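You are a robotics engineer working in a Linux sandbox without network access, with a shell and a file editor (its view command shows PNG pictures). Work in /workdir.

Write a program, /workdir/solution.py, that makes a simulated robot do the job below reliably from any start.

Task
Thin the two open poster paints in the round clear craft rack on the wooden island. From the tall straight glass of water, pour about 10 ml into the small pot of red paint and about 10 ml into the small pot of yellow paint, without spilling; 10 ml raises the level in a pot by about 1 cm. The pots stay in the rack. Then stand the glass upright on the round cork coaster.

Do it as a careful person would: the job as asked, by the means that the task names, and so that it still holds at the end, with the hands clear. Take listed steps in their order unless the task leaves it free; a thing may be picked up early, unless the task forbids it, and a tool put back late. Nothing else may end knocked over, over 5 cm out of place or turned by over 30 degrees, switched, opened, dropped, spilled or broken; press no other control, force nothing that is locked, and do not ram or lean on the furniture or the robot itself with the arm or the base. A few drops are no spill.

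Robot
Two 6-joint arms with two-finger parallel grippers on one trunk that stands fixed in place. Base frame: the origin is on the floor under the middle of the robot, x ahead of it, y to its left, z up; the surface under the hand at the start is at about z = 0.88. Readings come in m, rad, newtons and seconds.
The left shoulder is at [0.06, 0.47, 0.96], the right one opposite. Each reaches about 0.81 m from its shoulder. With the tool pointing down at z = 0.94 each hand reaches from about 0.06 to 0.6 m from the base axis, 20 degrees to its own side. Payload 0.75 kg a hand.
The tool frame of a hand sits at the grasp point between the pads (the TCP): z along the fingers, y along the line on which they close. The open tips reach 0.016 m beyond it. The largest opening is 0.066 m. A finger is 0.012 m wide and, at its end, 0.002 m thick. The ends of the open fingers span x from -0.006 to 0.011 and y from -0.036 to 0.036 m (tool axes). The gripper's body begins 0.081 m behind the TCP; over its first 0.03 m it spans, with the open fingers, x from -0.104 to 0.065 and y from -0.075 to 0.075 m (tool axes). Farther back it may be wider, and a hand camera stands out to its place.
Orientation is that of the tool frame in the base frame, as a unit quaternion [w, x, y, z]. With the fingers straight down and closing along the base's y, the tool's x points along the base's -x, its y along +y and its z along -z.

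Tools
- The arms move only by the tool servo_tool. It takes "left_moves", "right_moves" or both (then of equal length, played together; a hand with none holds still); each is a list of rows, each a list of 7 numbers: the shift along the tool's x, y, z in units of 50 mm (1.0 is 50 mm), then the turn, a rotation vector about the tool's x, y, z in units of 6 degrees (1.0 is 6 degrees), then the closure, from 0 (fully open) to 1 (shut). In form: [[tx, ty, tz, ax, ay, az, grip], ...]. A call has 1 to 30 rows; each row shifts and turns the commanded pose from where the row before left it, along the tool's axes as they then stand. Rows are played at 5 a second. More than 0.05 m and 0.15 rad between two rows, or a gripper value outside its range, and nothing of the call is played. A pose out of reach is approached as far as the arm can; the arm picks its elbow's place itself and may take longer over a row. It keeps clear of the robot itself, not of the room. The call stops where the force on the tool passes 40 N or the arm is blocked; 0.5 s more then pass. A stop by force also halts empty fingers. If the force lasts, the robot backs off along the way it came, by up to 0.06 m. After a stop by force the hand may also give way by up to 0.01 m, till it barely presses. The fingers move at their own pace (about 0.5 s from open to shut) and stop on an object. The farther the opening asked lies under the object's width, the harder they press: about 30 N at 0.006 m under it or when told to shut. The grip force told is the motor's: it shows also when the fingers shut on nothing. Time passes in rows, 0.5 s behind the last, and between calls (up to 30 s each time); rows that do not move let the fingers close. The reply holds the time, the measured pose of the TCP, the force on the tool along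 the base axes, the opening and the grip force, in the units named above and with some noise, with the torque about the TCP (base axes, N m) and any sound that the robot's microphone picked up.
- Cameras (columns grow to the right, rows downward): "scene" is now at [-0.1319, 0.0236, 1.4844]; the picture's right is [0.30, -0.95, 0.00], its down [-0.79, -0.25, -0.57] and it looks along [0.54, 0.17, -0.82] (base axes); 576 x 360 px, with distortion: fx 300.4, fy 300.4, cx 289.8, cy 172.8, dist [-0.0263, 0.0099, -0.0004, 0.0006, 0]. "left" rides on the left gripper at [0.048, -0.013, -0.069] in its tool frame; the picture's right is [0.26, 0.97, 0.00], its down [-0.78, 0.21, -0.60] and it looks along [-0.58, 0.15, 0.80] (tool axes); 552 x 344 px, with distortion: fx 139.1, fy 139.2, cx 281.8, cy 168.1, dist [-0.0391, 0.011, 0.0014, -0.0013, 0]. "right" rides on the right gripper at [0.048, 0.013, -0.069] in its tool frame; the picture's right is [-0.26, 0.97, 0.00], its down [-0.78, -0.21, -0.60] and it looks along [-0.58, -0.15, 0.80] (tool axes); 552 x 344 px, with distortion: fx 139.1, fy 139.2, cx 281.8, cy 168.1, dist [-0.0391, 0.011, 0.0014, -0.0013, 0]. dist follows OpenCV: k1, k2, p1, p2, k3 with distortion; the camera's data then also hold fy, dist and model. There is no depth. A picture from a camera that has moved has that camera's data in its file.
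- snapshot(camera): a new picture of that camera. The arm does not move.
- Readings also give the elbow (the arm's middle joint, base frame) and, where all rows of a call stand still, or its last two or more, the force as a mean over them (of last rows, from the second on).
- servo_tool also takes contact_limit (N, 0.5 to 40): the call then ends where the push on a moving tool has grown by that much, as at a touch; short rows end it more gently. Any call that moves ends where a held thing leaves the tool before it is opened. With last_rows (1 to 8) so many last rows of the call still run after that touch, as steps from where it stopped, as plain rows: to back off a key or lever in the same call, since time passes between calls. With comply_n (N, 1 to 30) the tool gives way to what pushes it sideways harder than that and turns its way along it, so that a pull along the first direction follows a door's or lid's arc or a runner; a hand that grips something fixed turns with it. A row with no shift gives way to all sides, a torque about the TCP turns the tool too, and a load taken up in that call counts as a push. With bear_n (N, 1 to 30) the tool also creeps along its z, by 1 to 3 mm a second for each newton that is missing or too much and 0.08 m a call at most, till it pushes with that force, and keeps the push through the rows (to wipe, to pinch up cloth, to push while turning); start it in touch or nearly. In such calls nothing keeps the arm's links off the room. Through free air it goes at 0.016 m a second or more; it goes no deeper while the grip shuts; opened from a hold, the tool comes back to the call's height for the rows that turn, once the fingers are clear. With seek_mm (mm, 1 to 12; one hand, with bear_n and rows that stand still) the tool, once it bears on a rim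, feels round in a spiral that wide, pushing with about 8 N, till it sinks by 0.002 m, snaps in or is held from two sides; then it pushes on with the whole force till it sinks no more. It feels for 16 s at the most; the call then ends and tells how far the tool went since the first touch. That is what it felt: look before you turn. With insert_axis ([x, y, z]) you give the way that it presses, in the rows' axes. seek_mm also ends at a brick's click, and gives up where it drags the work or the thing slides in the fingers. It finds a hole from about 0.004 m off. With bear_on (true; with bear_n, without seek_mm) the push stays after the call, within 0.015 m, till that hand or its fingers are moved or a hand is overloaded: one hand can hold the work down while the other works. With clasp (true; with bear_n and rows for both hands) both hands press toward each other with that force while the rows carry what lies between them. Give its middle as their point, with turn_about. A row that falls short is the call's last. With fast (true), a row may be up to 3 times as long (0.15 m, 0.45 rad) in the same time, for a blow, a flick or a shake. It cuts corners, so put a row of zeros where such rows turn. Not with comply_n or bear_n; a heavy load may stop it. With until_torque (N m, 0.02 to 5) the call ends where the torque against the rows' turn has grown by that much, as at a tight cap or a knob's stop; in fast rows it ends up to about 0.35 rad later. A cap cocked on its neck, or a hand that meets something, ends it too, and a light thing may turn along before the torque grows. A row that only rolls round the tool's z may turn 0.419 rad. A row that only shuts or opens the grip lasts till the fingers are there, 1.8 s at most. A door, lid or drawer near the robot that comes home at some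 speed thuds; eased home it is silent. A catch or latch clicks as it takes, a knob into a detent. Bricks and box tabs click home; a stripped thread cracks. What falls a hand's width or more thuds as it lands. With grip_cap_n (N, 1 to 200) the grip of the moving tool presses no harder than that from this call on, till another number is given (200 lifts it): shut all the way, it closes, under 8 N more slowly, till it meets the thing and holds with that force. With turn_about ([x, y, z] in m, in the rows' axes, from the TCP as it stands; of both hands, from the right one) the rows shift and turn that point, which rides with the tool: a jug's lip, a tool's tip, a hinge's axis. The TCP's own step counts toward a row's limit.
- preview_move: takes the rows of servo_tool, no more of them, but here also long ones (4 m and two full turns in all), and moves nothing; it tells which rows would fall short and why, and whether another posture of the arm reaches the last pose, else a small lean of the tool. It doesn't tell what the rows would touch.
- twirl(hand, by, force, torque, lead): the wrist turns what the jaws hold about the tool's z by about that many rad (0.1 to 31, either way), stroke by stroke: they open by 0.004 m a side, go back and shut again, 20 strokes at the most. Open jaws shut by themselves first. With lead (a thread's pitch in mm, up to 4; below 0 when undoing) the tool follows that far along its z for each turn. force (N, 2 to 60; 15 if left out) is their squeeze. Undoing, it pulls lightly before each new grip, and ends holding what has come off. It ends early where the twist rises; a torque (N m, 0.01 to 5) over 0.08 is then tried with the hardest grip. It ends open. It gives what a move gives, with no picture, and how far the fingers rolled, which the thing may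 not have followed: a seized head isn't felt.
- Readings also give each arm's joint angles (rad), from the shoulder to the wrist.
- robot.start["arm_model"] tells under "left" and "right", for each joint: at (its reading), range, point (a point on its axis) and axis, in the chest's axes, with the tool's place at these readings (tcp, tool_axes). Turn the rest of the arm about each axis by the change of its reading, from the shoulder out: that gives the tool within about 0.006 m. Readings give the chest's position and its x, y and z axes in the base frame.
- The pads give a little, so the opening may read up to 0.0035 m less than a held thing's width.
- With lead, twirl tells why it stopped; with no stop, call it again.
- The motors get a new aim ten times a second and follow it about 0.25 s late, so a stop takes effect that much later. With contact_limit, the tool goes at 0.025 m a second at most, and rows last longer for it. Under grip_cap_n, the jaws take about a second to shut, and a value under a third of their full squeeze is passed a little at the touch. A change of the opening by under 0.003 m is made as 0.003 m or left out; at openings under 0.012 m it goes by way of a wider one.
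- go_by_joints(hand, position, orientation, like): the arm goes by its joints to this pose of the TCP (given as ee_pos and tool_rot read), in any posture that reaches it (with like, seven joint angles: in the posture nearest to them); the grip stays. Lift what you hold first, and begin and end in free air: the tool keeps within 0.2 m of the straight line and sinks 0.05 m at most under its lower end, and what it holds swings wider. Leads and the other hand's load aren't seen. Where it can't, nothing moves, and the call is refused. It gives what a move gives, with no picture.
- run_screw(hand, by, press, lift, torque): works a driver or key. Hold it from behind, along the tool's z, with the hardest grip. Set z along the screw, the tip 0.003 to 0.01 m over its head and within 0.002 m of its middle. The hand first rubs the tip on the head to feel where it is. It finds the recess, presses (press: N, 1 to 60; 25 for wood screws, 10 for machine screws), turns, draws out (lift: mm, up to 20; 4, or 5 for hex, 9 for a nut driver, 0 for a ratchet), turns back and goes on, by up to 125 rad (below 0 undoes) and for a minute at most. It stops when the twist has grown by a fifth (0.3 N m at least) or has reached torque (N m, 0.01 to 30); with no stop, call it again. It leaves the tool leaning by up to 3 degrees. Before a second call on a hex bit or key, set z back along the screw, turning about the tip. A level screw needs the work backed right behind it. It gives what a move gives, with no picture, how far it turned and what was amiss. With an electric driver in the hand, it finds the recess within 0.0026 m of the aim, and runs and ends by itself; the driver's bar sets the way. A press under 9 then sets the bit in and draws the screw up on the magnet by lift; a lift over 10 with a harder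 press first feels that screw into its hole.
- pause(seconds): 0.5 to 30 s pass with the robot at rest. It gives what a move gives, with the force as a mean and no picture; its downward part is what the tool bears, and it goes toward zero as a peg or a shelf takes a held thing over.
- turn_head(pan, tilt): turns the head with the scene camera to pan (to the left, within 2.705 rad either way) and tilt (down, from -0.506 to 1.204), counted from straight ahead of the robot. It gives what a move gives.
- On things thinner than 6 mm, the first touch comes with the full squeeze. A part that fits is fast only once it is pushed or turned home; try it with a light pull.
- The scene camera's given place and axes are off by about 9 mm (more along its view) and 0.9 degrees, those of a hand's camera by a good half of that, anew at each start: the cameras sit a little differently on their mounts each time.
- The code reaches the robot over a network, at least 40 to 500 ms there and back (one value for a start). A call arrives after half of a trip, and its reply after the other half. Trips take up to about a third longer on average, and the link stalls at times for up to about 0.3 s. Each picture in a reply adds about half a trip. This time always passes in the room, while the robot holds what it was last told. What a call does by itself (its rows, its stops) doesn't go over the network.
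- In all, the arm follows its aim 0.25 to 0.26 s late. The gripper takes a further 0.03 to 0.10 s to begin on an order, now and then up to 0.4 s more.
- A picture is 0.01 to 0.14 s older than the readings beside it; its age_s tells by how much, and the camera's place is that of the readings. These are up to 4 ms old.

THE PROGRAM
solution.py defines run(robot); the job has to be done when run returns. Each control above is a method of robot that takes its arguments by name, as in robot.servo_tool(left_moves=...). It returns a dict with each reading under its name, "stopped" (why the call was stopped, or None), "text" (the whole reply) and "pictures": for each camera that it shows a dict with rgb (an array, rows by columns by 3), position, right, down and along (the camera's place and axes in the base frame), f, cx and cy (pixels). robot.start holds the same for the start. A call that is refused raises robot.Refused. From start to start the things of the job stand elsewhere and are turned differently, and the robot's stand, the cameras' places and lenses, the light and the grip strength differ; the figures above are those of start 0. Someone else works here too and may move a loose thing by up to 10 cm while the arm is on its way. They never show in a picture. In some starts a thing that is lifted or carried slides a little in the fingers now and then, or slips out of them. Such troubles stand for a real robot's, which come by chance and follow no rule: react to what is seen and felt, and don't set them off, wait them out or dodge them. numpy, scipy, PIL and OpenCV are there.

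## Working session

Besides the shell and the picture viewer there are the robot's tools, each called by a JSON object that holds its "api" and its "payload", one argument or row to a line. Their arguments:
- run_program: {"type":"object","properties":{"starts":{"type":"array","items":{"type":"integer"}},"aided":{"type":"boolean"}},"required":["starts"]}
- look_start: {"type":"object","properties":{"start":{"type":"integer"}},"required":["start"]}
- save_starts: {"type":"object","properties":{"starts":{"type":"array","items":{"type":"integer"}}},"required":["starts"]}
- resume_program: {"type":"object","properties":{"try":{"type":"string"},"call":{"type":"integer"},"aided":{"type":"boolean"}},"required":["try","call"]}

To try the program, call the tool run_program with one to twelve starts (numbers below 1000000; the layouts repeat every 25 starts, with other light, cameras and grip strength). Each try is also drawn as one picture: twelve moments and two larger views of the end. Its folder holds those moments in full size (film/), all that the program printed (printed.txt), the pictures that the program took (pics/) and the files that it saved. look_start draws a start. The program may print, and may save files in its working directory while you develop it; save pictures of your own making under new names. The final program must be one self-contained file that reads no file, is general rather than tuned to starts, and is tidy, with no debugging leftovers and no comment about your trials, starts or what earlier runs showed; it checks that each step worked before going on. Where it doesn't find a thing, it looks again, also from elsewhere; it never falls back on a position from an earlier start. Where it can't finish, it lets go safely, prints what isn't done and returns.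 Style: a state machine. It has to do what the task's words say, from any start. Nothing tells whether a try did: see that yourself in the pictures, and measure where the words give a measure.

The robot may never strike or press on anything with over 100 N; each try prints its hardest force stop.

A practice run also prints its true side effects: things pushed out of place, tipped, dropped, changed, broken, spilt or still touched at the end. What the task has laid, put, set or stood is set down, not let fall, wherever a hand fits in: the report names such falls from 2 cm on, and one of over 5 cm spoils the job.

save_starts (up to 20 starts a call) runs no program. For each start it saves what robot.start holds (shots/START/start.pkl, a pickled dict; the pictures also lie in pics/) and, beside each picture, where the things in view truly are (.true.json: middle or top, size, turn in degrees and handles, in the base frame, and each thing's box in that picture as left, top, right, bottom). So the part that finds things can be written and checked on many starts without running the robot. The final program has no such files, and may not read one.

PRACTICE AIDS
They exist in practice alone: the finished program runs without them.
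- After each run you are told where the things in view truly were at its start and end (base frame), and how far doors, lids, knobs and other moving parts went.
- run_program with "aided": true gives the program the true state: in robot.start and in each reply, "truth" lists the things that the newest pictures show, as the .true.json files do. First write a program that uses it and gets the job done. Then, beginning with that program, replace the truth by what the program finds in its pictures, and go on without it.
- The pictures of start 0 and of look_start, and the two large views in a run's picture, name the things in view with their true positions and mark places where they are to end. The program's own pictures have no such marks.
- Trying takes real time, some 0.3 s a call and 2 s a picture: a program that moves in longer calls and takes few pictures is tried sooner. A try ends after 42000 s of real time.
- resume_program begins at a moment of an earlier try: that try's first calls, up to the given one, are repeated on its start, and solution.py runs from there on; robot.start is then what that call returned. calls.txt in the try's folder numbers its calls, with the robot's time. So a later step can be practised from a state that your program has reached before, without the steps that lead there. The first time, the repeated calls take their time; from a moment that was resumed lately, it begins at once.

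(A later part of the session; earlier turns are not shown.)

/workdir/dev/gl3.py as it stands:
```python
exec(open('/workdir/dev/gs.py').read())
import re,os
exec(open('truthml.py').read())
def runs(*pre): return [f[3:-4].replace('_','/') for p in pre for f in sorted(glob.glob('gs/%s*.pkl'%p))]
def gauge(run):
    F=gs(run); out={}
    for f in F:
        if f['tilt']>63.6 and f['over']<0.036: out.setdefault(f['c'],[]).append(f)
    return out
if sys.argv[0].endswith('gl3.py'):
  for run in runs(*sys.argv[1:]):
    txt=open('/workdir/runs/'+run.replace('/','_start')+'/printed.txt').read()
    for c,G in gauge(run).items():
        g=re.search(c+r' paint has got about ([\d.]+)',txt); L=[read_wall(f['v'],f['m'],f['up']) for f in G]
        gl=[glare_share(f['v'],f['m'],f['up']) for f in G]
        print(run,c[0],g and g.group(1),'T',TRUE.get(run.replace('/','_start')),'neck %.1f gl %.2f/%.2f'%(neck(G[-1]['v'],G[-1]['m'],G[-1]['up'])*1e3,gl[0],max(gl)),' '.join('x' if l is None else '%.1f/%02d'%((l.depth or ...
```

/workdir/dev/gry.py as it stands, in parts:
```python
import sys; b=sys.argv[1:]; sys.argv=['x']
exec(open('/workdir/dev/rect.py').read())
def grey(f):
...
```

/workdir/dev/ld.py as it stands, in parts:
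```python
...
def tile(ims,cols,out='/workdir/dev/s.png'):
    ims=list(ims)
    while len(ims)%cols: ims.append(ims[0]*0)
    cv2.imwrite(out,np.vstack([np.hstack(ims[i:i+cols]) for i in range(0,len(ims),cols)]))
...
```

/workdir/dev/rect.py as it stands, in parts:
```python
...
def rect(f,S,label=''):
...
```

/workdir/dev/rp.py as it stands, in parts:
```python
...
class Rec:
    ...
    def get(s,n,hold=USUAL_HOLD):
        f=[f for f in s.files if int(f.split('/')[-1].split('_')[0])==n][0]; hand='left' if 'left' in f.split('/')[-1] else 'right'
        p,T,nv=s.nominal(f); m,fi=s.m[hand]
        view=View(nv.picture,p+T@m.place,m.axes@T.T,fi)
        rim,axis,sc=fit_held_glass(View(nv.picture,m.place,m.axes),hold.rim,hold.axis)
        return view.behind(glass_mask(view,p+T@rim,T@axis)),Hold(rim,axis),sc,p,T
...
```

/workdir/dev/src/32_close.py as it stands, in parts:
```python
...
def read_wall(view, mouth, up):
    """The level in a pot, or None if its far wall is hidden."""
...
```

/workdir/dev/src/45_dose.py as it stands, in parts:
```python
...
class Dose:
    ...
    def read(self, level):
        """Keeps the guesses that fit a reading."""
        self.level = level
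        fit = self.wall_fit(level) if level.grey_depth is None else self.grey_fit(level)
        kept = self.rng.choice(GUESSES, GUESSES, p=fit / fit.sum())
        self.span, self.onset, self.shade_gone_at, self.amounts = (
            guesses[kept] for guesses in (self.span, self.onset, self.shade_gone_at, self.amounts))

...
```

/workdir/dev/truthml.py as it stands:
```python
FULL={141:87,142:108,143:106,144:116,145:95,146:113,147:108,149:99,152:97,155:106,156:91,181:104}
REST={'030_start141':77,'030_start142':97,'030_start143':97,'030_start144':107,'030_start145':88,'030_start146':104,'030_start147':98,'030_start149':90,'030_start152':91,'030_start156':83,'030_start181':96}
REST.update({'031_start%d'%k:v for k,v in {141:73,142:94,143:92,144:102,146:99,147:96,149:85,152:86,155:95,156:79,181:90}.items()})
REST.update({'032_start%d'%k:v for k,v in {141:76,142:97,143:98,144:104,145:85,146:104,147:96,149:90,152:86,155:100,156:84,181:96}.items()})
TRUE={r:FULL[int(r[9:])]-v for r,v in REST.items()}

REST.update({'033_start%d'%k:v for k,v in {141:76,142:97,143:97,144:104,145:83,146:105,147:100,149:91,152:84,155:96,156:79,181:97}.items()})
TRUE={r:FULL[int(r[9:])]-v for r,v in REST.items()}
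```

{"api": "run_program", "payload": {
  "starts": [141,142,143,144,145,146,147,149,152,155,156,181]
}}

```text
start 141: the program ran to its end; ended at 221 s after 113 calls; force stops 0; side effects: highball tipped; spilled 73 ml or g; highball is still touched; something was spilt; picture: runs/069_start141/film.png
truly, at the start (base frame, m): tall glass middle [0.36, -0.232, 0.955], turned -8.0 degrees; poster paint pot middle [0.432, 0.108, 0.92], turned -90.0 degrees; poster paint pot middle [0.447, -0.03, 0.92], turned -90.0 degrees; coaster middle [0.714, -0.278, 0.883], turned -136.0 degrees; paint pot lid middle [0.35, 0.31, 0.886], turned -90.0 degrees; art brush middle [0.519, -0.067, 0.967], turned -90.0 degrees; paint pot lid middle [0.423, 0.013, 0.951], turned -90.0 degrees; wooden craft stick middle [0.497, -0.023, 0.983], turned -90.0 degrees; paint pot lid middle [0.35, 0.25, 0.886], turned -90.0 degrees; wooden craft stick middle [0.508, -0.024, 0.983], turned -90.0 degrees; wooden craft stick middle [0.519, -0.025, 0.984], turned -90.0 degrees; wooden craft stick middle [0.53, -0.025, 0.984], turned -90.0 degrees; poster paint pot middle [0.423, 0.013, 0.92], turned -90.0 degrees; paint pot lid middle [0.464, 0.03, 0.951], turned -90.0 degrees; paint pot lid middle [0.416, 0.06, 0.951], turned -90.0 degrees; poster paint pot middle [0.464, 0.03, 0.92], turned -90.0 degrees
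truly, at the end (base frame, m): tall glass middle [0.193, 0.841, 1.191], turned -17.0 degrees; poster paint pot middle [0.432, 0.108, 0.92], turned -90.0 degrees; poster paint pot middle [0.447, -0.03, 0.92], turned -90.0 degrees; coaster middle [0.714, -0.278, 0.883], turned -136.0 degrees
truly, parts that move: craft turntable turns from 0 (shut) to 360 (open) degrees: -0 at the start, -0 to -0 on the way, -0 at the end
The red paint has got about 9.9 ml.
tilt 119

start 142: the program ran to its end; ended at 234 s after 108 calls; force stops 0; side effects: highball tipped; spilled 99 ml or g; highball is still touched; something was spilt; picture: runs/069_start142/film.png
truly, at the start (base frame, m): tall glass middle [0.349, -0.183, 0.955], turned 106.0 degrees; poster paint pot middle [0.374, 0.215, 0.92], turned 1.0 degrees; poster paint pot middle [0.36, 0.07, 0.92], turned -90.0 degrees; coaster middle [0.5, -0.088, 0.883], turned -95.0 degrees; paint pot lid middle [0.329, 0.16, 0.951], turned -90.0 degrees; paint pot lid middle [0.336, 0.113, 0.951], turned -90.0 degrees; glue cap middle [0.437, 0.17, 1.029], turned -90.0 degrees; paint pot lid middle [0.378, 0.13, 0.951], turned -90.0 degrees; wooden craft stick middle [0.41, 0.077, 0.983], turned -90.0 degrees; glue cap middle [0.431, 0.238, 1.029], turned -90.0 degrees; wooden craft stick middle [0.421, 0.076, 0.983], turned -90.0 degrees; glue cap middle [0.467, 0.131, 1.023], turned -90.0 degrees; wooden craft stick middle [0.432, 0.075, 0.984], turned -90.0 degrees; poster paint pot middle [0.329, 0.16, 0.92], turned -90.0 degrees; poster paint pot middle [0.336, 0.113, 0.92], turned -90.0 degrees; art brush middle [0.432, 0.033, 0.967], turned -90.0 degrees
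truly, at the end (base frame, m): tall glass middle [0.224, 0.787, 1.204], turned -115.0 degrees; poster paint pot middle [0.374, 0.215, 0.92], turned 1.0 degrees; poster paint pot middle [0.36, 0.07, 0.92], turned -90.0 degrees; coaster middle [0.5, -0.088, 0.883], turned -95.0 degrees
truly, parts that move: craft turntable turns from 0 (shut) to 360 (open) degrees: -0 at the start, -0 to -0 on the way, -0 at the end
The red paint has got about 9.4 ml.
tilt 134

start 143: the program ran to its end; ended at 139 s after 71 calls; force stops 0; side effects: highball tipped; spilled 99 ml or g; highball is still touched; something was spilt; picture: runs/069_start143/film.png
truly, at the start (base frame, m): tall glass middle [0.361, -0.31, 0.955], turned 104.0 degrees; poster paint pot middle [0.378, 0.015, 0.92], turned -90.0 degrees; poster paint pot middle [0.393, -0.123, 0.92], turned -90.0 degrees; coaster middle [0.6, -0.347, 0.883], turned -179.0 degrees; art brush middle [0.465, -0.16, 0.967], turned -90.0 degrees; wooden craft stick middle [0.443, -0.116, 0.983], turned -90.0 degrees; wooden craft stick middle [0.454, -0.117, 0.983], turned -90.0 degrees; wooden craft stick middle [0.465, -0.118, 0.984], turned -90.0 degrees; wooden craft stick middle [0.476, -0.118, 0.984], turned -90.0 degrees; paint pot lid middle [0.369, -0.08, 0.951], turned -90.0 degrees; paint pot lid middle [0.41, -0.063, 0.951], turned -90.0 degrees; poster paint pot middle [0.369, -0.08, 0.92], turned -90.0 degrees; paint pot lid middle [0.35, 0.31, 0.886], turned -90.0 degrees; glue cap middle [0.5, -0.062, 1.023], turned -90.0 degrees; paint pot lid middle [0.362, -0.033, 0.951], turned -90.0 degrees; green pencil middle [0.51, -0.1, 0.971], turned -90.0 degrees
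truly, at the end (base frame, m): tall glass middle [0.443, -0.454, 1.203], turned 150.0 degrees; poster paint pot middle [0.378, 0.015, 0.92], turned -90.0 degrees; poster paint pot middle [0.393, -0.123, 0.92], turned -90.0 degrees; coaster middle [0.6, -0.347, 0.883], turned -179.0 degrees; art brush middle [0.465, -0.16, 0.967], turned -90.0 degrees; paint pot lid middle [0.35, 0.31, 0.886], turned -90.0 degrees; wooden craft stick middle [0.465, -0.117, 0.984], turned -90.0 degrees; wooden craft stick middle [0.454, -0.117, 0.983], turned -90.0 degrees; wooden craft stick middle [0.476, -0.118, 0.984], turned -90.0 degrees; wooden craft stick middle [0.443, -0.116, 0.982], turned -90.0 degrees; paint pot lid middle [0.35, 0.25, 0.886], turned -90.0 degrees; green pencil middle [0.524, -0.105, 0.968], turned -90.0 degrees; green pencil middle [0.51, -0.1, 0.971], turned -90.0 degrees; glue cap middle [0.5, -0.062, 1.023], turned -90.0 degrees; champagne flute middle [0.798, -0.269, 1.023], turned -90.0 degrees
truly, parts that move: craft turntable turns from 0 (shut) to 360 (open) degrees: -0 at the start, -0 to -0 on the way, -0 at the end
The red paint has got about 8.9 ml.
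tilt 135

start 144: the program ran to its end; ended at 131 s after 62 calls; force stops 0; side effects: highball tipped; spilled 108 ml or g; highball is still touched; something was spilt; picture: runs/069_start144/film.png
truly, at the start (base frame, m): tall glass middle [0.362, -0.16, 0.955], turned 89.0 degrees; poster paint pot middle [0.438, 0.058, 0.92], turned -90.0 degrees; poster paint pot middle [0.453, -0.08, 0.92], turned -90.0 degrees; coaster middle [0.63, -0.269, 0.883], turned -96.0 degrees; paint pot lid middle [0.429, -0.037, 0.951], turned -90.0 degrees; wooden craft stick middle [0.503, -0.073, 0.983], turned -90.0 degrees; art brush middle [0.525, -0.117, 0.967], turned -90.0 degrees; wooden craft stick middle [0.514, -0.074, 0.983], turned -90.0 degrees; wooden craft stick middle [0.525, -0.075, 0.984], turned -90.0 degrees; paint pot lid middle [0.422, 0.01, 0.951], turned -90.0 degrees; poster paint pot middle [0.429, -0.037, 0.92], turned -90.0 degrees; paint pot lid middle [0.47, -0.02, 0.951], turned -90.0 degrees; wooden craft stick middle [0.536, -0.075, 0.984], turned -90.0 degrees; poster paint pot middle [0.422, 0.01, 0.92], turned -90.0 degrees; poster paint pot middle [0.47, -0.02, 0.92], turned -90.0 degrees; glue cap middle [0.53, 0.02, 1.029], turned -90.0 degrees
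truly, at the end (base frame, m): tall glass middle [0.231, 0.786, 1.186], turned -101.0 degrees; poster paint pot middle [0.438, 0.058, 0.92], turned -90.0 degrees; poster paint pot middle [0.453, -0.08, 0.92], turned -90.0 degrees; coaster middle [0.63, -0.269, 0.883], turned -96.0 degrees
truly, parts that move: craft turntable turns from 0 (shut) to 360 (open) degrees: -0 at the start, -0 to -0 on the way, -0 at the end
The red paint has got about 9.0 ml.
tilt 134

start 145: the program ran to its end; ended at 147 s after 64 calls; force stops 0; side effects: highball tipped; spilled 84 ml or g; highball is still touched; something was spilt; picture: runs/069_start145/film.png
truly, at the start (base frame, m): tall glass middle [0.345, -0.248, 0.955], turned -131.0 degrees; poster paint pot middle [0.378, 0.039, 0.92], turned -90.0 degrees; poster paint pot middle [0.393, -0.099, 0.92], turned -90.0 degrees; coaster middle [0.617, -0.313, 0.883], turned 11.0 degrees; art brush middle [0.465, -0.136, 0.967], turned -90.0 degrees; wooden craft stick middle [0.443, -0.092, 0.983], turned -90.0 degrees; wooden craft stick middle [0.454, -0.093, 0.983], turned -90.0 degrees; wooden craft stick middle [0.465, -0.094, 0.984], turned -90.0 degrees; wooden craft stick middle [0.476, -0.094, 0.984], turned -90.0 degrees; paint pot lid middle [0.35, 0.31, 0.886], turned -90.0 degrees; paint pot lid middle [0.369, -0.056, 0.951], turned -90.0 degrees; paint pot lid middle [0.41, -0.039, 0.951], turned -90.0 degrees; poster paint pot middle [0.369, -0.056, 0.92], turned -90.0 degrees; paint pot lid middle [0.35, 0.25, 0.886], turned -90.0 degrees; green pencil middle [0.51, -0.076, 0.971], turned -90.0 degrees; glue cap middle [0.5, -0.038, 1.023], turned -90.0 degrees
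truly, at the end (base frame, m): tall glass middle [0.437, -0.458, 1.195], turned 62.0 degrees; poster paint pot middle [0.378, 0.039, 0.92], turned -90.0 degrees; poster paint pot middle [0.393, -0.099, 0.92], turned -90.0 degrees; coaster middle [0.617, -0.313, 0.883], turned 11.0 degrees; art brush middle [0.465, -0.136, 0.967], turned -90.0 degrees; paint pot lid middle [0.35, 0.31, 0.886], turned -90.0 degrees; paint pot lid middle [0.35, 0.25, 0.886], turned -90.0 degrees; wooden craft stick middle [0.454, -0.093, 0.983], turned -90.0 degrees; wooden craft stick middle [0.465, -0.093, 0.984], turned -90.0 degrees; wooden craft stick middle [0.443, -0.092, 0.982], turned -90.0 degrees; wooden craft stick middle [0.476, -0.094, 0.984], turned -90.0 degrees; green pencil middle [0.524, -0.081, 0.968], turned -90.0 degrees
truly, parts that move: craft turntable turns from 0 (shut) to 360 (open) degrees: -0 at the start, -0 to -0 on the way, -0 at the end
The red paint has got about 9.2 ml.
tilt 134

start 146: the program ran to its end; ended at 232 s after 108 calls; force stops 0; side effects: highball tipped; spilled 102 ml or g; highball is still touched; something was spilt; picture: runs/069_start146/film.png
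truly, at the start (base frame, m): tall glass middle [0.494, -0.047, 0.955], turned -68.0 degrees; poster paint pot middle [0.328, 0.208, 0.92], turned -90.0 degrees; poster paint pot middle [0.343, 0.07, 0.92], turned -90.0 degrees; coaster middle [0.499, -0.172, 0.883], turned 44.0 degrees; paint pot lid middle [0.319, 0.113, 0.951], turned -90.0 degrees; paint pot lid middle [0.312, 0.16, 0.951], turned -90.0 degrees; glue cap middle [0.42, 0.17, 1.029], turned -90.0 degrees; wooden craft stick middle [0.393, 0.077, 0.983], turned -90.0 degrees; paint pot lid middle [0.36, 0.13, 0.951], turned -90.0 degrees; wooden craft stick middle [0.404, 0.076, 0.983], turned -90.0 degrees; glue cap middle [0.414, 0.238, 1.029], turned -90.0 degrees; glue cap middle [0.45, 0.131, 1.023], turned -90.0 degrees; wooden craft stick middle [0.415, 0.075, 0.984], turned -90.0 degrees; wooden craft stick middle [0.426, 0.075, 0.984], turned -90.0 degrees; poster paint pot middle [0.319, 0.113, 0.92], turned -90.0 degrees; poster paint pot middle [0.312, 0.16, 0.92], turned -90.0 degrees
truly, at the end (base frame, m): tall glass middle [0.231, 0.778, 1.176], turned 64.0 degrees; poster paint pot middle [0.328, 0.208, 0.92], turned -90.0 degrees; poster paint pot middle [0.343, 0.07, 0.92], turned -90.0 degrees; coaster middle [0.499, -0.172, 0.883], turned 44.0 degrees
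truly, parts that move: craft turntable turns from 0 (shut) to 360 (open) degrees: -0 at the start, -0 to -0 on the way, -0 at the end
The red paint has got about 9.7 ml.
tilt 134

start 147: the program ran to its end; ended at 207 s after 105 calls; force stops 0; side effects: highball tipped; spilled 98 ml or g; highball is still touched; something was spilt; picture: runs/069_start147/film.png
truly, at the start (base frame, m): tall glass middle [0.309, -0.003, 0.955], turned 34.0 degrees; poster paint pot middle [0.241, 0.258, 0.92], turned -90.0 degrees; poster paint pot middle [0.256, 0.12, 0.92], turned -90.0 degrees; coaster middle [0.402, -0.189, 0.883], turned 122.0 degrees; wooden craft stick middle [0.306, 0.127, 0.983], turned -90.0 degrees; glue cap middle [0.333, 0.22, 1.029], turned -90.0 degrees; wooden craft stick middle [0.317, 0.126, 0.983], turned -90.0 degrees; glue cap middle [0.363, 0.181, 1.023], turned -90.0 degrees; wooden craft stick middle [0.328, 0.125, 0.984], turned -90.0 degrees; wooden craft stick middle [0.339, 0.125, 0.984], turned -90.0 degrees; art brush middle [0.328, 0.083, 0.967], turned -90.0 degrees; paint pot lid middle [0.232, 0.163, 0.951], turned -90.0 degrees; paint pot lid middle [0.274, 0.18, 0.951], turned -90.0 degrees; paint pot lid middle [0.225, 0.21, 0.951], turned -90.0 degrees; glue cap middle [0.327, 0.288, 1.029], turned -90.0 degrees; green pencil middle [0.373, 0.143, 0.971], turned -90.0 degrees
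truly, at the end (base frame, m): tall glass middle [0.219, 0.769, 1.208], turned -2.0 degrees; poster paint pot middle [0.241, 0.258, 0.92], turned -90.0 degrees; poster paint pot middle [0.256, 0.12, 0.92], turned -90.0 degrees; coaster middle [0.402, -0.189, 0.883], turned 122.0 degrees
truly, parts that move: craft turntable turns from 0 (shut) to 360 (open) degrees: -0 at the start, -0 to -0 on the way, -0 at the end
The glass slid in the fingers and is put back.
The red paint has got about 9.9 ml.
tilt 121

start 149: the program ran to its end; ended at 151 s after 68 calls; force stops 0; side effects: highball tipped; spilled 90 ml or g; highball is still touched; something was spilt; picture: runs/069_start149/film.png
truly, at the start (base frame, m): tall glass middle [0.441, -0.027, 0.955], turned 92.0 degrees; poster paint pot middle [0.486, 0.269, 0.92], turned -82.0 degrees; poster paint pot middle [0.474, 0.12, 0.92], turned -90.0 degrees; coaster middle [0.469, -0.15, 0.883], turned 43.0 degrees; paint pot lid middle [0.443, 0.21, 0.951], turned -90.0 degrees; paint pot lid middle [0.45, 0.163, 0.951], turned -90.0 degrees; poster paint pot middle [0.443, 0.21, 0.92], turned -90.0 degrees; paint pot lid middle [0.491, 0.18, 0.951], turned -90.0 degrees; poster paint pot middle [0.45, 0.163, 0.92], turned -90.0 degrees; glue cap middle [0.551, 0.22, 1.029], turned -90.0 degrees; wooden craft stick middle [0.524, 0.127, 0.983], turned -90.0 degrees; glue cap middle [0.545, 0.288, 1.029], turned -90.0 degrees; wooden craft stick middle [0.535, 0.126, 0.983], turned -90.0 degrees; poster paint pot middle [0.491, 0.18, 0.92], turned -90.0 degrees; wooden craft stick middle [0.546, 0.125, 0.984], turned -90.0 degrees; glue cap middle [0.581, 0.181, 1.023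], turned -90.0 degrees
truly, at the end (base frame, m): tall glass middle [0.222, 0.797, 1.201], turned -95.0 degrees; poster paint pot middle [0.486, 0.269, 0.92], turned -82.0 degrees; poster paint pot middle [0.474, 0.12, 0.92], turned -90.0 degrees; coaster middle [0.469, -0.15, 0.883], turned 43.0 degrees
truly, parts that move: craft turntable turns from 0 (shut) to 360 (open) degrees: -0 at the start, -0 to -0 on the way, -0 at the end
The red paint has got about 8.8 ml.
tilt 134

start 152: the program ran to its end; ended at 117 s after 72 calls; force stops 0; side effects: highball tipped; spilled 96 ml or g; coaster was pushed out of place; highball was dropped, not set down; something was spilt; picture: runs/069_start152/film.png
truly, at the start (base frame, m): tall glass middle [0.389, 0.021, 0.955], turned -131.0 degrees; poster paint pot middle [0.414, 0.268, 0.92], turned 80.0 degrees; poster paint pot middle [0.412, 0.12, 0.92], turned -90.0 degrees; coaster middle [0.584, -0.081, 0.883], turned -68.0 degrees; paint pot lid middle [0.381, 0.21, 0.951], turned -90.0 degrees; paint pot lid middle [0.388, 0.163, 0.951], turned -90.0 degrees; glue cap middle [0.483, 0.288, 1.029], turned -90.0 degrees; glue cap middle [0.489, 0.22, 1.029], turned -90.0 degrees; paint pot lid middle [0.429, 0.18, 0.951], turned -90.0 degrees; poster paint pot middle [0.381, 0.21, 0.92], turned -90.0 degrees; poster paint pot middle [0.388, 0.163, 0.92], turned -90.0 degrees; wooden craft stick middle [0.462, 0.127, 0.983], turned -90.0 degrees; wooden craft stick middle [0.473, 0.126, 0.983], turned -90.0 degrees; glue cap middle [0.519, 0.181, 1.023], turned -90.0 degrees; poster paint pot middle [0.429, 0.18, 0.92], turned -90.0 degrees; wooden craft stick middle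 [0.484, 0.125, 0.984], turned -90.0 degrees
truly, at the end (base frame, m): tall glass middle [0.417, -0.105, 0.911], turned 43.0 degrees; poster paint pot middle [0.414, 0.268, 0.92], turned 80.0 degrees; poster paint pot middle [0.412, 0.12, 0.92], turned -90.0 degrees; coaster middle [0.77, -0.064, 0.885], turned -88.0 degrees; glue cap middle [0.483, 0.288, 1.029], turned -90.0 degrees; glue cap middle [0.489, 0.22, 1.029], turned -90.0 degrees; paint pot lid middle [0.45, 0.46, 0.886], turned -90.0 degrees; paint pot lid middle [0.45, 0.4, 0.886], turned -90.0 degrees; craft glue bottle middle [0.483, 0.288, 0.954], turned -90.0 degrees; paint pot lid middle [0.381, 0.21, 0.951], turned -90.0 degrees; glue cap middle [0.519, 0.181, 1.023], turned -90.0 degrees; tacky glue bottle middle [0.489, 0.22, 0.956], turned -90.0 degrees; paint pot lid middle [0.429, 0.18, 0.951], turned -90.0 degrees; poster paint pot middle [0.381, 0.21, 0.92], turned -90.0 degrees; paint pot lid middle [0.388, 0.163, 0.951], turned -90.0 degrees; poster paint pot middle [0.429, 0.18, 0.92], turned -90.0 degrees
truly, parts that move: craft turntable turns from 0 (shut) to 360 (open) degrees: -0 at the start, -0 to -0 on the way, -0 at the end
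aim: the left arm was stopped: stopped in row 3 (left hand): the held thing left the tool; the commanded pose is now the measured one
recover: the glass is not in the fingers
survey: the rack or the standing glass was not found
survey: the rack or the standing glass was not found
survey: the rack or the standing glass was not found
survey: the rack or the standing glass was not found
Not done: the red paint has not got about 10 ml; the yellow paint has not got about 10 ml; the glass is not on the coaster

start 155: the program ran to its end; ended at 253 s after 122 calls; force stops 0; side effects: highball tipped; spilled 105 ml or g; highball was dropped, not set down; something was spilt; picture: runs/069_start155/film.png
truly, at the start (base frame, m): tall glass middle [0.327, -0.089, 0.955], turned -71.0 degrees; poster paint pot middle [0.378, 0.169, 0.92], turned -90.0 degrees; poster paint pot middle [0.393, 0.031, 0.92], turned -90.0 degrees; coaster middle [0.586, -0.15, 0.883], turned -67.0 degrees; paint pot lid middle [0.362, 0.121, 0.951], turned -90.0 degrees; paint pot lid middle [0.369, 0.074, 0.951], turned -90.0 degrees; glue cap middle [0.47, 0.131, 1.029], turned -90.0 degrees; paint pot lid middle [0.411, 0.091, 0.951], turned -90.0 degrees; glue cap middle [0.464, 0.199, 1.029], turned -90.0 degrees; poster paint pot middle [0.362, 0.121, 0.92], turned -90.0 degrees; wooden craft stick middle [0.443, 0.038, 0.983], turned -90.0 degrees; poster paint pot middle [0.369, 0.074, 0.92], turned -90.0 degrees; wooden craft stick middle [0.454, 0.037, 0.983], turned -90.0 degrees; glue cap middle [0.5, 0.092, 1.023], turned -90.0 degrees; wooden craft stick middle [0.465, 0.036, 0.984], turned -90.0 degrees; poster paint pot middle [0.411, 0.091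, 0.92], turned -90.0 degrees
truly, at the end (base frame, m): tall glass middle [0.363, -0.176, 0.911], turned -166.0 degrees; poster paint pot middle [0.378, 0.169, 0.92], turned -90.0 degrees; poster paint pot middle [0.393, 0.031, 0.92], turned -90.0 degrees; coaster middle [0.586, -0.15, 0.883], turned -67.0 degrees; paint pot lid middle [0.35, 0.45, 0.886], turned -90.0 degrees; paint pot lid middle [0.35, 0.51, 0.886], turned -90.0 degrees; glue cap middle [0.464, 0.199, 1.029], turned -90.0 degrees; craft glue bottle middle [0.464, 0.199, 0.954], turned -90.0 degrees; glue cap middle [0.47, 0.131, 1.029], turned -90.0 degrees
truly, parts that move: craft turntable turns from 0 (shut) to 360 (open) degrees: -0 at the start, -0 to -0 on the way, -0 at the end
take: the left arm was stopped: stopped in row 9 (left hand): the held thing left the tool; the commanded pose is now the measured one
recover: the glass is not in the fingers
The glass slid in the fingers and is put back.
aim: the left arm was stopped: stopped in row 10 (left hand): the held thing left the tool; the commanded pose is now the measured one
recover: the glass is not in the fingers
survey: the rack or the standing glass was not found
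survey: the rack or the standing glass was not found
survey: the rack or the standing glass was not found
Not done: the red paint has not got about 10 ml; the yellow paint has not got about 10 ml; the glass is not on the coaster

start 156: the program ran to its end; ended at 250 s after 130 calls; force stops 0; side effects: highball tipped; spilled 81 ml or g; highball is still touched; something was spilt; picture: runs/069_start156/film.png
truly, at the start (base frame, m): tall glass middle [0.591, -0.107, 0.955], turned -136.0 degrees; poster paint pot middle [0.45, 0.158, 0.92], turned -90.0 degrees; poster paint pot middle [0.465, 0.02, 0.92], turned -90.0 degrees; coaster middle [0.546, -0.25, 0.883], turned 37.0 degrees; paint pot lid middle [0.434, 0.11, 0.951], turned -90.0 degrees; paint pot lid middle [0.441, 0.063, 0.951], turned -90.0 degrees; poster paint pot middle [0.434, 0.11, 0.92], turned -90.0 degrees; paint pot lid middle [0.483, 0.08, 0.951], turned -90.0 degrees; poster paint pot middle [0.441, 0.063, 0.92], turned -90.0 degrees; glue cap middle [0.542, 0.12, 1.029], turned -90.0 degrees; glue cap middle [0.536, 0.188, 1.029], turned -90.0 degrees; wooden craft stick middle [0.515, 0.027, 0.983], turned -90.0 degrees; wooden craft stick middle [0.526, 0.026, 0.983], turned -90.0 degrees; poster paint pot middle [0.483, 0.08, 0.92], turned -90.0 degrees; wooden craft stick middle [0.537, 0.025, 0.984], turned -90.0 degrees; glue cap middle [0.572, 0.081, 1.023], turned -90.0 degrees
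truly, at the end (base frame, m): tall glass middle [0.237, 0.783, 1.19], turned 119.0 degrees; poster paint pot middle [0.45, 0.158, 0.92], turned -90.0 degrees; poster paint pot middle [0.465, 0.02, 0.92], turned -90.0 degrees; coaster middle [0.546, -0.25, 0.883], turned 37.0 degrees
truly, parts that move: craft turntable turns from 0 (shut) to 360 (open) degrees: -0 at the start, -0 to -0 on the way, -0 at the end
stand_aside: the place for the glass is too near the table's edge
stand_aside: the place for the glass is too near the table's edge
take: the glass may have been moved
The red paint has got about 9.0 ml.
tilt 134

start 181: the program ran to its end; ended at 290 s after 167 calls; force stops 0; side effects: highball tipped; spilled 95 ml or g; highball is still touched; something was spilt; picture: runs/069_start181/film.png
truly, at the start (base frame, m): tall glass middle [0.591, -0.107, 0.955], turned -136.0 degrees; poster paint pot middle [0.45, 0.158, 0.92], turned -90.0 degrees; poster paint pot middle [0.465, 0.02, 0.92], turned -90.0 degrees; coaster middle [0.546, -0.25, 0.883], turned 37.0 degrees; paint pot lid middle [0.434, 0.11, 0.951], turned -90.0 degrees; paint pot lid middle [0.441, 0.063, 0.951], turned -90.0 degrees; poster paint pot middle [0.434, 0.11, 0.92], turned -90.0 degrees; paint pot lid middle [0.482, 0.08, 0.951], turned -90.0 degrees; poster paint pot middle [0.441, 0.063, 0.92], turned -90.0 degrees; glue cap middle [0.542, 0.12, 1.029], turned -90.0 degrees; glue cap middle [0.536, 0.188, 1.029], turned -90.0 degrees; wooden craft stick middle [0.515, 0.027, 0.983], turned -90.0 degrees; poster paint pot middle [0.482, 0.08, 0.92], turned -90.0 degrees; wooden craft stick middle [0.526, 0.026, 0.983], turned -90.0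 degrees; wooden craft stick middle [0.537, 0.025, 0.984], turned -90.0 degrees; glue cap middle [0.572, 0.081, 1.023], turned -90.0 degrees
truly, at the end (base frame, m): tall glass middle [0.232, 0.786, 1.187], turned 129.0 degrees; poster paint pot middle [0.45, 0.158, 0.92], turned -90.0 degrees; poster paint pot middle [0.465, 0.02, 0.92], turned -90.0 degrees; coaster middle [0.546, -0.25, 0.883], turned 37.0 degrees
truly, parts that move: craft turntable turns from 0 (shut) to 360 (open) degrees: -0 at the start, -0 to -0 on the way, -0 at the end
stand_aside: the place for the glass is too near the table's edge
stand_aside: the place for the glass is too near the table's edge
The red paint has got about 8.8 ml.
tilt 134
```

```bash
cd /workdir; cp dev/solution_068.py solution.py; for s in 152 155; do echo == $s; grep -v "route\|coaster from" runs/069_start$s/say.txt | cut -c1-200 | grep -B22 -A2 "held thing left" ; done
```

```text
== 152
  35.4   46 #41 aside [-15.245  -1.035  44.219]
  38.4   48 #43 play left 5 [ 1.147  0.216  2.096 -2.407  0.665 -0.48 ] [ 3.686 -7.52  11.216 -8.992 10.011  5.04 ] 0.066 None
  38.4   52 #46 rim [ 372.182   13.554 1025.864] [2.485 1.586] 0.566 True
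  38.4   52 #47 aside [-7.598 -1.588 28.951]
  40.9   54 #49 play left 3 [ 1.141  0.213  2.086 -2.377  0.639 -0.508] [-0.99  29.092  5.969 -5.184  5.228 -0.243] 0.066 None
  40.9   57 #52 rim [ 373.367   13.759 1025.454] [2.307 2.042] 0.586 True
  40.9   57 #53 aside [-7.116  0.271 28.038]
  43.2   59 #55 play left 3 [ 1.131  0.246  2.051 -2.393  0.635 -0.49 ] [  2.287  -6.753   5.731  13.963   8.328 -14.415] 0.066 None
  43.2   64 #58 rim [ 374.718   14.086 1025.703] [2.412 1.971] 0.593 True
  43.2   64 #59 aside [-5.885 -1.761 17.921]
  46.7   67 #61 play left 6 [ 1.105  0.309  1.988 -2.44   0.614 -0.464] [  3.422  -5.334   5.141   6.998   7.672 -10.439] 0.066 None
  46.7   75 #64 rim [ 376.886   14.039 1025.412] [2.392 1.396] 0.579 True
  46.7   75 #65 aside [-0.479 -2.936 -1.465]
  51.0   79 #67 play left 4 [ 1.1    0.309  1.984 -2.449  0.607 -0.459] [-1.578 -5.334  1.141 -2.002  0.672 -5.439] 0.06 None
  51.0   80 #70 hold [38.688  0.32  -9.875] [ 56.12    1.631 -11.433] 0.61
  53.3   83 #72 play left 5 [ 1.1    0.264  1.972 -2.368  0.546 -0.55 ] [-1.578 41.738 11.927 -6.304 -4.006  5.85 ] 0.06 None
  53.3   84 #75 hold [ 38.46    0.909 -10.316] [ 55.92    1.386 -12.404] 0.626
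  58.9   90 #77 play left 21 [ 1.1    0.134  1.873 -2.007  0.415 -0.955] [ -1.578  39.078  17.512 -19.807   1.836  20.276] 0.06 None
  58.9   91 #80 hold [ 38.348   1.353 -10.169] [ 55.804   1.178 -12.937] 0.628
  58.9   91 #81 STATE _choose2
  58.9   91 #82 STATE aim
  58.9   92 #83 way 8.0 -70.0 0.013 -1.0 6.697
  62.2  121 #86 play left 22 [ 1.091  0.113  1.868 -1.986  0.38  -0.963] [ 482.089  361.441 -111.277 -346.884 1258.136  -40.839] 0.0 stopped in row 3 (left hand): the held thing left the tool; the com
  62.2  121 #87 TROUBLE the left arm was stopped: stopped in row 3 (left hand): the held thing left the tool; the commanded pose is now the measured one 
  62.2  121 #88 STATE recover
  62.2  121 #89 TROUBLE the glass is not in the fingers 
== 155
  28.2   30 #24 mount left [ 52.755 -11.526 -67.889]
  28.2   33 #26 sight [ 0.205 15.591 -0.309] [-0.337  0.474] 0.629 True
  28.2   37 #27 stance Stance(azimuth=np.float64(-0.6981317007977318), flip=np.float64(1.0), before=array([ 1.39 ,  0.274,  1.898, -1.958,  0.74 , -0.896]), above=array([ 1.289,  0.34 ,  1.54 , -1.661
  34.1   41 #30 play left 13 [ 1.41   0.213  1.761 -1.7    0.834 -1.255] [  5.179  -6.202 -10.169   2.378  10.332  -9.58 ] 0.066 None
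  36.0   42 #32 play left 5 [ 1.388  0.272  1.894 -1.946  0.735 -0.902] [  2.844  -7.573 -14.281  14.173   5.527 -15.69 ] 0.066 None
  36.0   49 #35 rim [ 335.406  -80.862 1033.311] [-0.572  0.876] 0.525 True
  40.3   52 #37 play left 8 [ 1.339  0.353  1.815 -2.014  0.7   -0.866] [  1.843 -10.543   5.906  14.316  -1.276 -17.276] 0.066 None
  40.3   57 #40 rim [ 334.665  -81.487 1033.617] [-0.626  1.106] 0.583 True
  40.3   57 #41 aside [-9.201  1.329 46.075]
  43.8   59 #43 play left 5 [ 1.319  0.405  1.759 -2.039  0.693 -0.85 ] [  0.095  -8.884   6.966  10.096  -1.519 -15.18 ] 0.066 None
  43.8   63 #46 rim [ 334.997  -81.485 1033.004] [-0.446  1.308] 0.596 True
  43.8   63 #47 aside [-7.989  0.502 29.012]
  46.8   65 #49 play left 4 [ 1.306  0.442  1.721 -2.058  0.686 -0.833] [ 2.31  -8.789 10.381  4.783  4.024 -8.88 ] 0.066 None
  46.8   71 #52 rim [ 334.073  -82.032 1033.172] [-0.615  0.943] 0.596 True
  46.8   71 #53 aside [-4.905  0.439 16.739]
  50.8   74 #55 play left 6 [ 1.283  0.501  1.648 -2.066  0.663 -0.84 ] [ 2.145 -5.428  7.208  0.805  6.48   4.492] 0.066 None
  50.8   80 #58 rim [ 334.348  -83.11  1031.982] [-1.558  1.959] 0.566 True
  50.8   80 #59 aside [-1.879  0.395 -2.088]
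  56.2   84 #61 play left 4 [ 1.281  0.503  1.642 -2.065  0.66  -0.848] [ 0.145 -3.428  1.208  1.805  3.48  -3.508] 0.06 None
  56.2   86 #64 hold [ 36.422   0.421 -11.356] [ 55.805  -0.15  -12.984] 0.634
  58.9   88 #66 play left 5 [ 1.281  0.468  1.632 -1.983  0.632 -0.937] [ 0.145 47.491 14.223 -2.401  4.321  5.365] 0.06 None
  58.9   90 #69 hold [ 36.161   0.304 -11.897] [ 55.619  -0.3   -13.757] 0.634
  62.7  105 #71 play left 16 [ 1.281  0.386  1.574 -1.808  0.597 -1.148] [   0.145   66.974   61.876 -121.089   24.811  149.903] 0.0 stopped in row 9 (left hand): the held thing left the tool; the com
  62.7  105 #72 TROUBLE the left arm was stopped: stopped in row 9 (left hand): the held thing left the tool; the commanded pose is now the measured one 
  62.7  105 #73 STATE recover
  62.7  105 #74 TROUBLE the glass is not in the fingers 
--
 166.6  228 #211 rim [ 341.445  -77.509 1034.192] [-0.777  1.021] 0.549 True
 170.5  231 #213 play left 8 [ 1.321  0.349  1.822 -2.039  0.693 -0.852] [  1.158 -16.708  11.049  -7.523   4.298   0.971] 0.066 None
 170.5  233 #216 rim [ 341.242  -77.37  1033.581] [-0.469  1.159] 0.589 True
 170.5  233 #217 aside [-10.521   1.397  45.35 ]
 174.1  236 #219 play left 5 [ 1.302  0.398  1.772 -2.065  0.682 -0.826] [  0.034 -16.023  14.489 -14.164   3.901   8.51 ] 0.066 None
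 174.1  237 #222 rim [ 341.414  -77.554 1032.523] [-0.506  1.168] 0.603 True
 174.1  237 #223 aside [-8.101  0.327 29.589]
 176.9  239 #225 play left 4 [ 1.286  0.436  1.724 -2.075  0.668 -0.824] [ -0.926 -17.173  10.949 -13.514   1.315   6.898] 0.066 None
 176.9  241 #228 rim [ 341.077  -78.342 1034.348] [-0.64   1.198] 0.598 True
 176.9  241 #229 aside [-5.385  0.563 15.902]
 180.6  244 #231 play left 5 [ 1.267  0.492  1.655 -2.07   0.644 -0.845] [  0.345 -17.135   8.229   0.268  -3.666  -0.35 ] 0.066 None
 180.6  248 #234 rim [ 340.96   -79.508 1032.204] [-1.752  2.229] 0.575 True
 180.6  248 #235 aside [-1.984  0.34  -1.197]
 185.8  252 #237 play left 4 [ 1.265  0.496  1.648 -2.072  0.646 -0.843] [ -1.655 -13.135   1.229  -1.732  -1.666   1.65 ] 0.059 None
 185.8  253 #240 hold [ 36.13    0.116 -11.52 ] [ 55.693  -0.045 -13.458] 0.642
 188.4  256 #242 play left 5 [ 1.265  0.464  1.637 -2.005  0.613 -0.927] [ -1.655  40.605  13.673 -15.458  -5.347  17.614] 0.059 None
 188.4  258 #245 hold [ 35.893  -0.    -11.961] [ 55.559  -0.334 -13.997] 0.639
 193.2  264 #247 play left 16 [ 1.265  0.36   1.538 -1.705  0.557 -1.283] [ -1.655  38.171  20.64  -21.888  -2.504  27.423] 0.059 None
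 193.2  265 #250 hold [ 35.632   0.054 -11.683] [ 55.369  -1.015 -14.697] 0.646
 193.2  265 #251 STATE _choose2
 193.2  265 #252 STATE aim
 193.2  266 #253 way -4.0 -70.0 0.012 -1.0 7.278
 198.9  310 #256 play left 27 [ 1.103  0.194  1.688 -1.841  0.077 -1.134] [ 363.926  346.832 -373.558  106.315 1096.16  -148.819] 0.0 stopped in row 10 (left hand): the held thing left the tool; the c
 198.9  310 #257 TROUBLE the left arm was stopped: stopped in row 10 (left hand): the held thing left the tool; the commanded pose is now the measured one 
 198.9  310 #258 STATE recover
 198.9  310 #259 TROUBLE the glass is not in the fingers 
```

View /workdir/runs/069_start152/film.png

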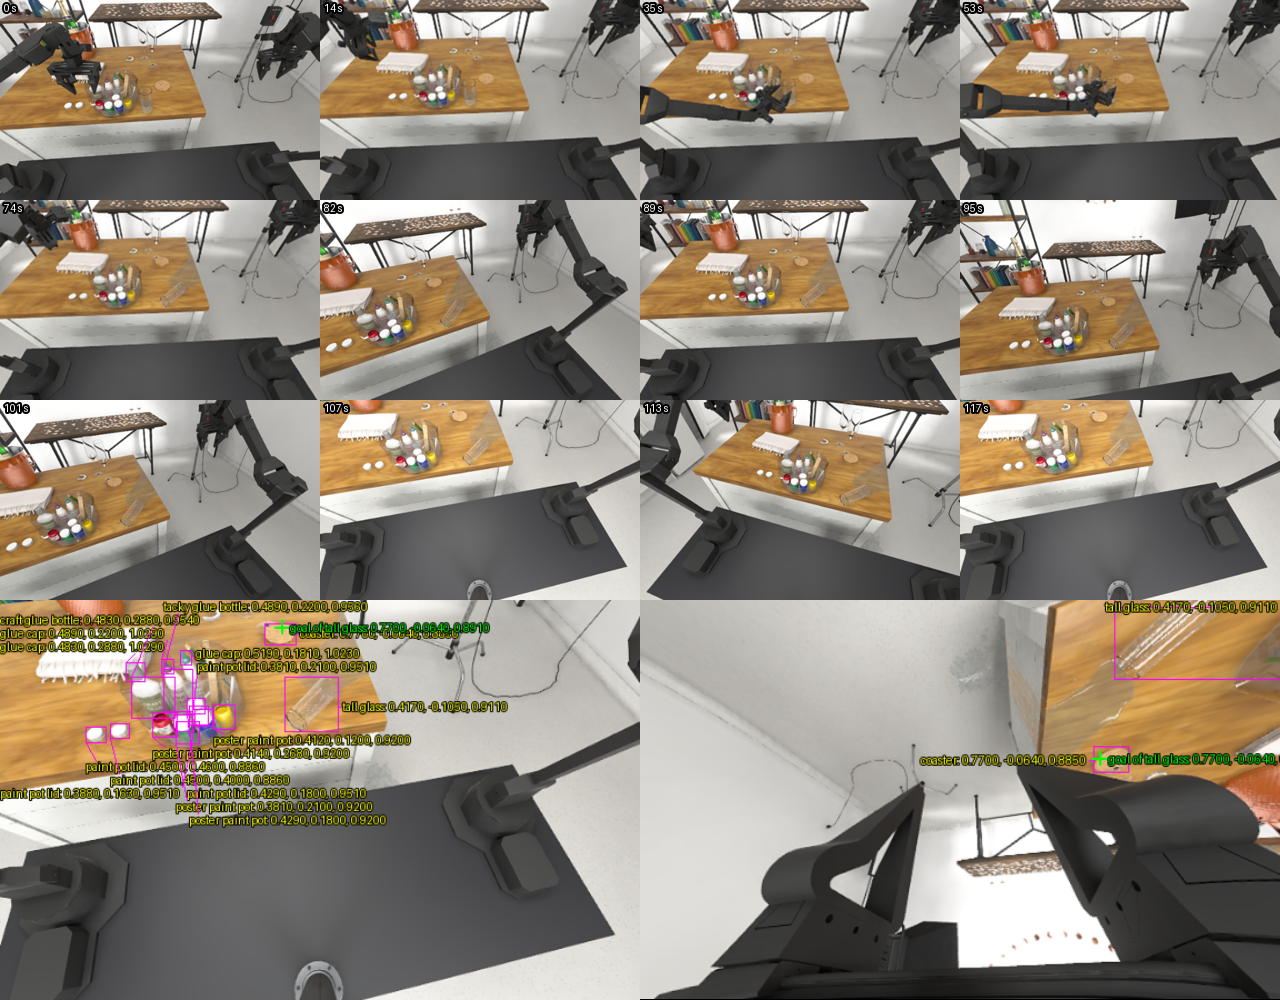

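```bash
cd /workdir; for s in 141 142 143 144 145 146 147 149 156 181; do echo == $s; grep "cycle" runs/069_start$s/say.txt | awk '{printf "pk%.1f d%.1f sh%.2f =%.1f±%.1f | ", $6,$7,$9,$10,$8}'; echo; done; cd dev; cat >> truthml.py <<'E'
REST.update({'069_start%d'%k:v for k,v in {141:73,142:99,143:99,144:108,145:84,146:102,147:98,149:90,156:81,181:95}.items()})
TRUE={r:FULL[int(r[9:])]-v for r,v in REST.items()}
E
python gset.py 069; python - <<'E'
import sys; sys.argv=['x']
exec(open('/workdir/dev/rect.py').read())
ims=[]
for run in runs('069'):
    for c,G in gauge(run).items():
        for f in [G[0]]+G[-3:]:
            l=read_wall(f['v'],f['m'],f['up']); ims.append(rect(f,240,'%s T%s %s'%(run[4:],TRUE.get(run.replace('/','_start')),'x' if l is None else '%.1f/%02d G%.1f'%((l.depth or 0)*1e3,100*l.shade,1e3*(l.grey_depth or 0)))))
tile(ims,8)
E
```

```text
== 141
pk70.5 d10.7 sh0.65 =0.0±0.0 | pk72.3 d10.7 sh0.65 =0.0±0.1 | pk74.1 d10.6 sh0.64 =0.0±0.1 | pk75.9 d10.7 sh0.65 =0.0±0.2 | pk77.7 d9.8 sh0.71 =0.7±0.5 | pk79.5 d9.4 sh0.69 =1.7±0.7 | pk80.6 d4.7 sh0.44 =6.7±0.7 | pk80.1 d4.1 sh0.35 =8.1±0.7 | pk79.8 d4.0 sh0.01 =8.7±1.0 | pk79.7 d0.0 sh-0.00 =9.9±1.3 | 
== 142
pk70.5 d9.5 sh0.58 =0.0±0.0 | pk72.3 d10.2 sh0.58 =0.0±0.2 | pk74.1 d9.7 sh0.57 =0.0±0.1 | pk75.9 d10.0 sh0.59 =0.1±0.2 | pk77.7 d6.6 sh0.63 =2.6±0.9 | pk78.4 d4.3 sh0.24 =8.3±1.1 | pk77.2 d0.0 sh0.01 =9.4±1.2 | 
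== 143
pk70.5 d10.8 sh0.53 =0.0±0.0 | pk72.3 d10.6 sh0.55 =0.0±0.1 | pk74.1 d10.1 sh0.52 =0.3±0.4 | pk75.9 d9.6 sh0.51 =1.2±0.8 | pk77.4 d6.9 sh0.44 =4.3±0.9 | pk77.8 d5.1 sh0.35 =6.9±0.8 | pk77.4 d2.7 sh0.24 =8.6±0.7 | pk76.5 d2.7 sh0.24 =8.9±0.6 | 
== 144
pk70.5 d10.7 sh0.63 =0.0±0.0 | pk72.3 d10.5 sh0.64 =0.0±0.1 | pk74.1 d9.6 sh0.69 =0.8±0.5 | pk75.8 d9.4 sh0.62 =1.8±0.8 | pk77.0 d7.0 sh0.60 =4.1±0.7 | pk77.7 d5.6 sh-0.06 =8.2±1.2 | pk76.2 d3.8 sh0.29 =9.0±0.6 | 
== 145
pk70.5 d10.0 sh0.56 =0.0±0.0 | pk72.3 d10.3 sh0.57 =0.0±0.1 | pk74.1 d10.1 sh0.56 =0.0±0.1 | pk75.9 d10.3 sh0.55 =0.0±0.1 | pk77.7 d9.3 sh0.63 =0.4±0.5 | pk79.5 d5.8 sh0.21 =4.2±0.4 | pk79.8 d3.5 sh0.01 =7.1±0.8 | pk79.5 d0.0 sh-0.00 =9.2±1.2 | 
== 146
pk70.5 d10.3 sh0.63 =0.0±0.0 | pk72.3 d10.2 sh0.63 =0.0±0.1 | pk74.1 d10.1 sh0.64 =0.0±0.1 | pk75.9 d10.1 sh0.71 =0.1±0.2 | pk77.7 d5.8 sh0.59 =3.9±1.8 | pk78.2 d4.8 sh0.14 =9.7±1.2 | 
== 147
pk70.5 d10.7 sh0.64 =0.0±0.0 | pk72.3 d10.7 sh0.67 =0.0±0.1 | pk74.1 d10.7 sh0.65 =0.0±0.1 | pk75.9 d10.5 sh0.74 =0.0±0.2 | pk77.7 d8.8 sh0.64 =1.5±0.8 | pk78.9 d3.8 sh0.32 =7.8±0.8 | pk77.8 d3.3 sh0.12 =9.9±0.8 | 
== 149
pk70.5 d9.5 sh0.58 =0.0±0.0 | pk72.3 d9.7 sh0.60 =0.0±0.1 | pk74.1 d9.6 sh0.58 =0.0±0.1 | pk75.9 d9.8 sh0.78 =0.0±0.2 | pk77.7 d6.9 sh0.66 =2.1±0.9 | pk78.6 d4.9 sh0.43 =5.9±1.0 | pk78.6 d5.3 sh0.21 =8.8±0.9 | 
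== 156
pk70.5 d10.2 sh0.63 =0.0±0.0 | pk72.3 d10.3 sh0.63 =0.0±0.1 | pk74.1 d10.3 sh0.63 =0.0±0.1 | pk75.9 d10.3 sh0.63 =0.0±0.2 | pk77.7 d9.2 sh0.73 =0.7±0.5 | pk79.4 d8.1 sh0.70 =2.3±0.7 | pk80.4 d0.0 sh0.01 =9.0±1.6 | 
== 181
pk70.5 d10.4 sh0.65 =0.0±0.0 | pk72.3 d10.3 sh0.64 =0.0±0.1 | pk74.1 d10.2 sh0.65 =0.0±0.1 | pk75.9 d10.2 sh0.73 =0.1±0.2 | pk77.7 d8.3 sh0.67 =1.7±0.8 | pk78.7 d5.2 sh0.45 =6.2±0.9 | pk78.5 d5.5 sh0.23 =8.8±0.9 | 
('069/141', 13)
('069/142', 10)
('069/143', 13)
('069/144', 10)
('069/145', 11)
('069/146', 9)
('069/147', 11)
('069/149', 12)
('069/152', 0)
('069/155', 0)
('069/156', 10)
('069/181', 10)
```

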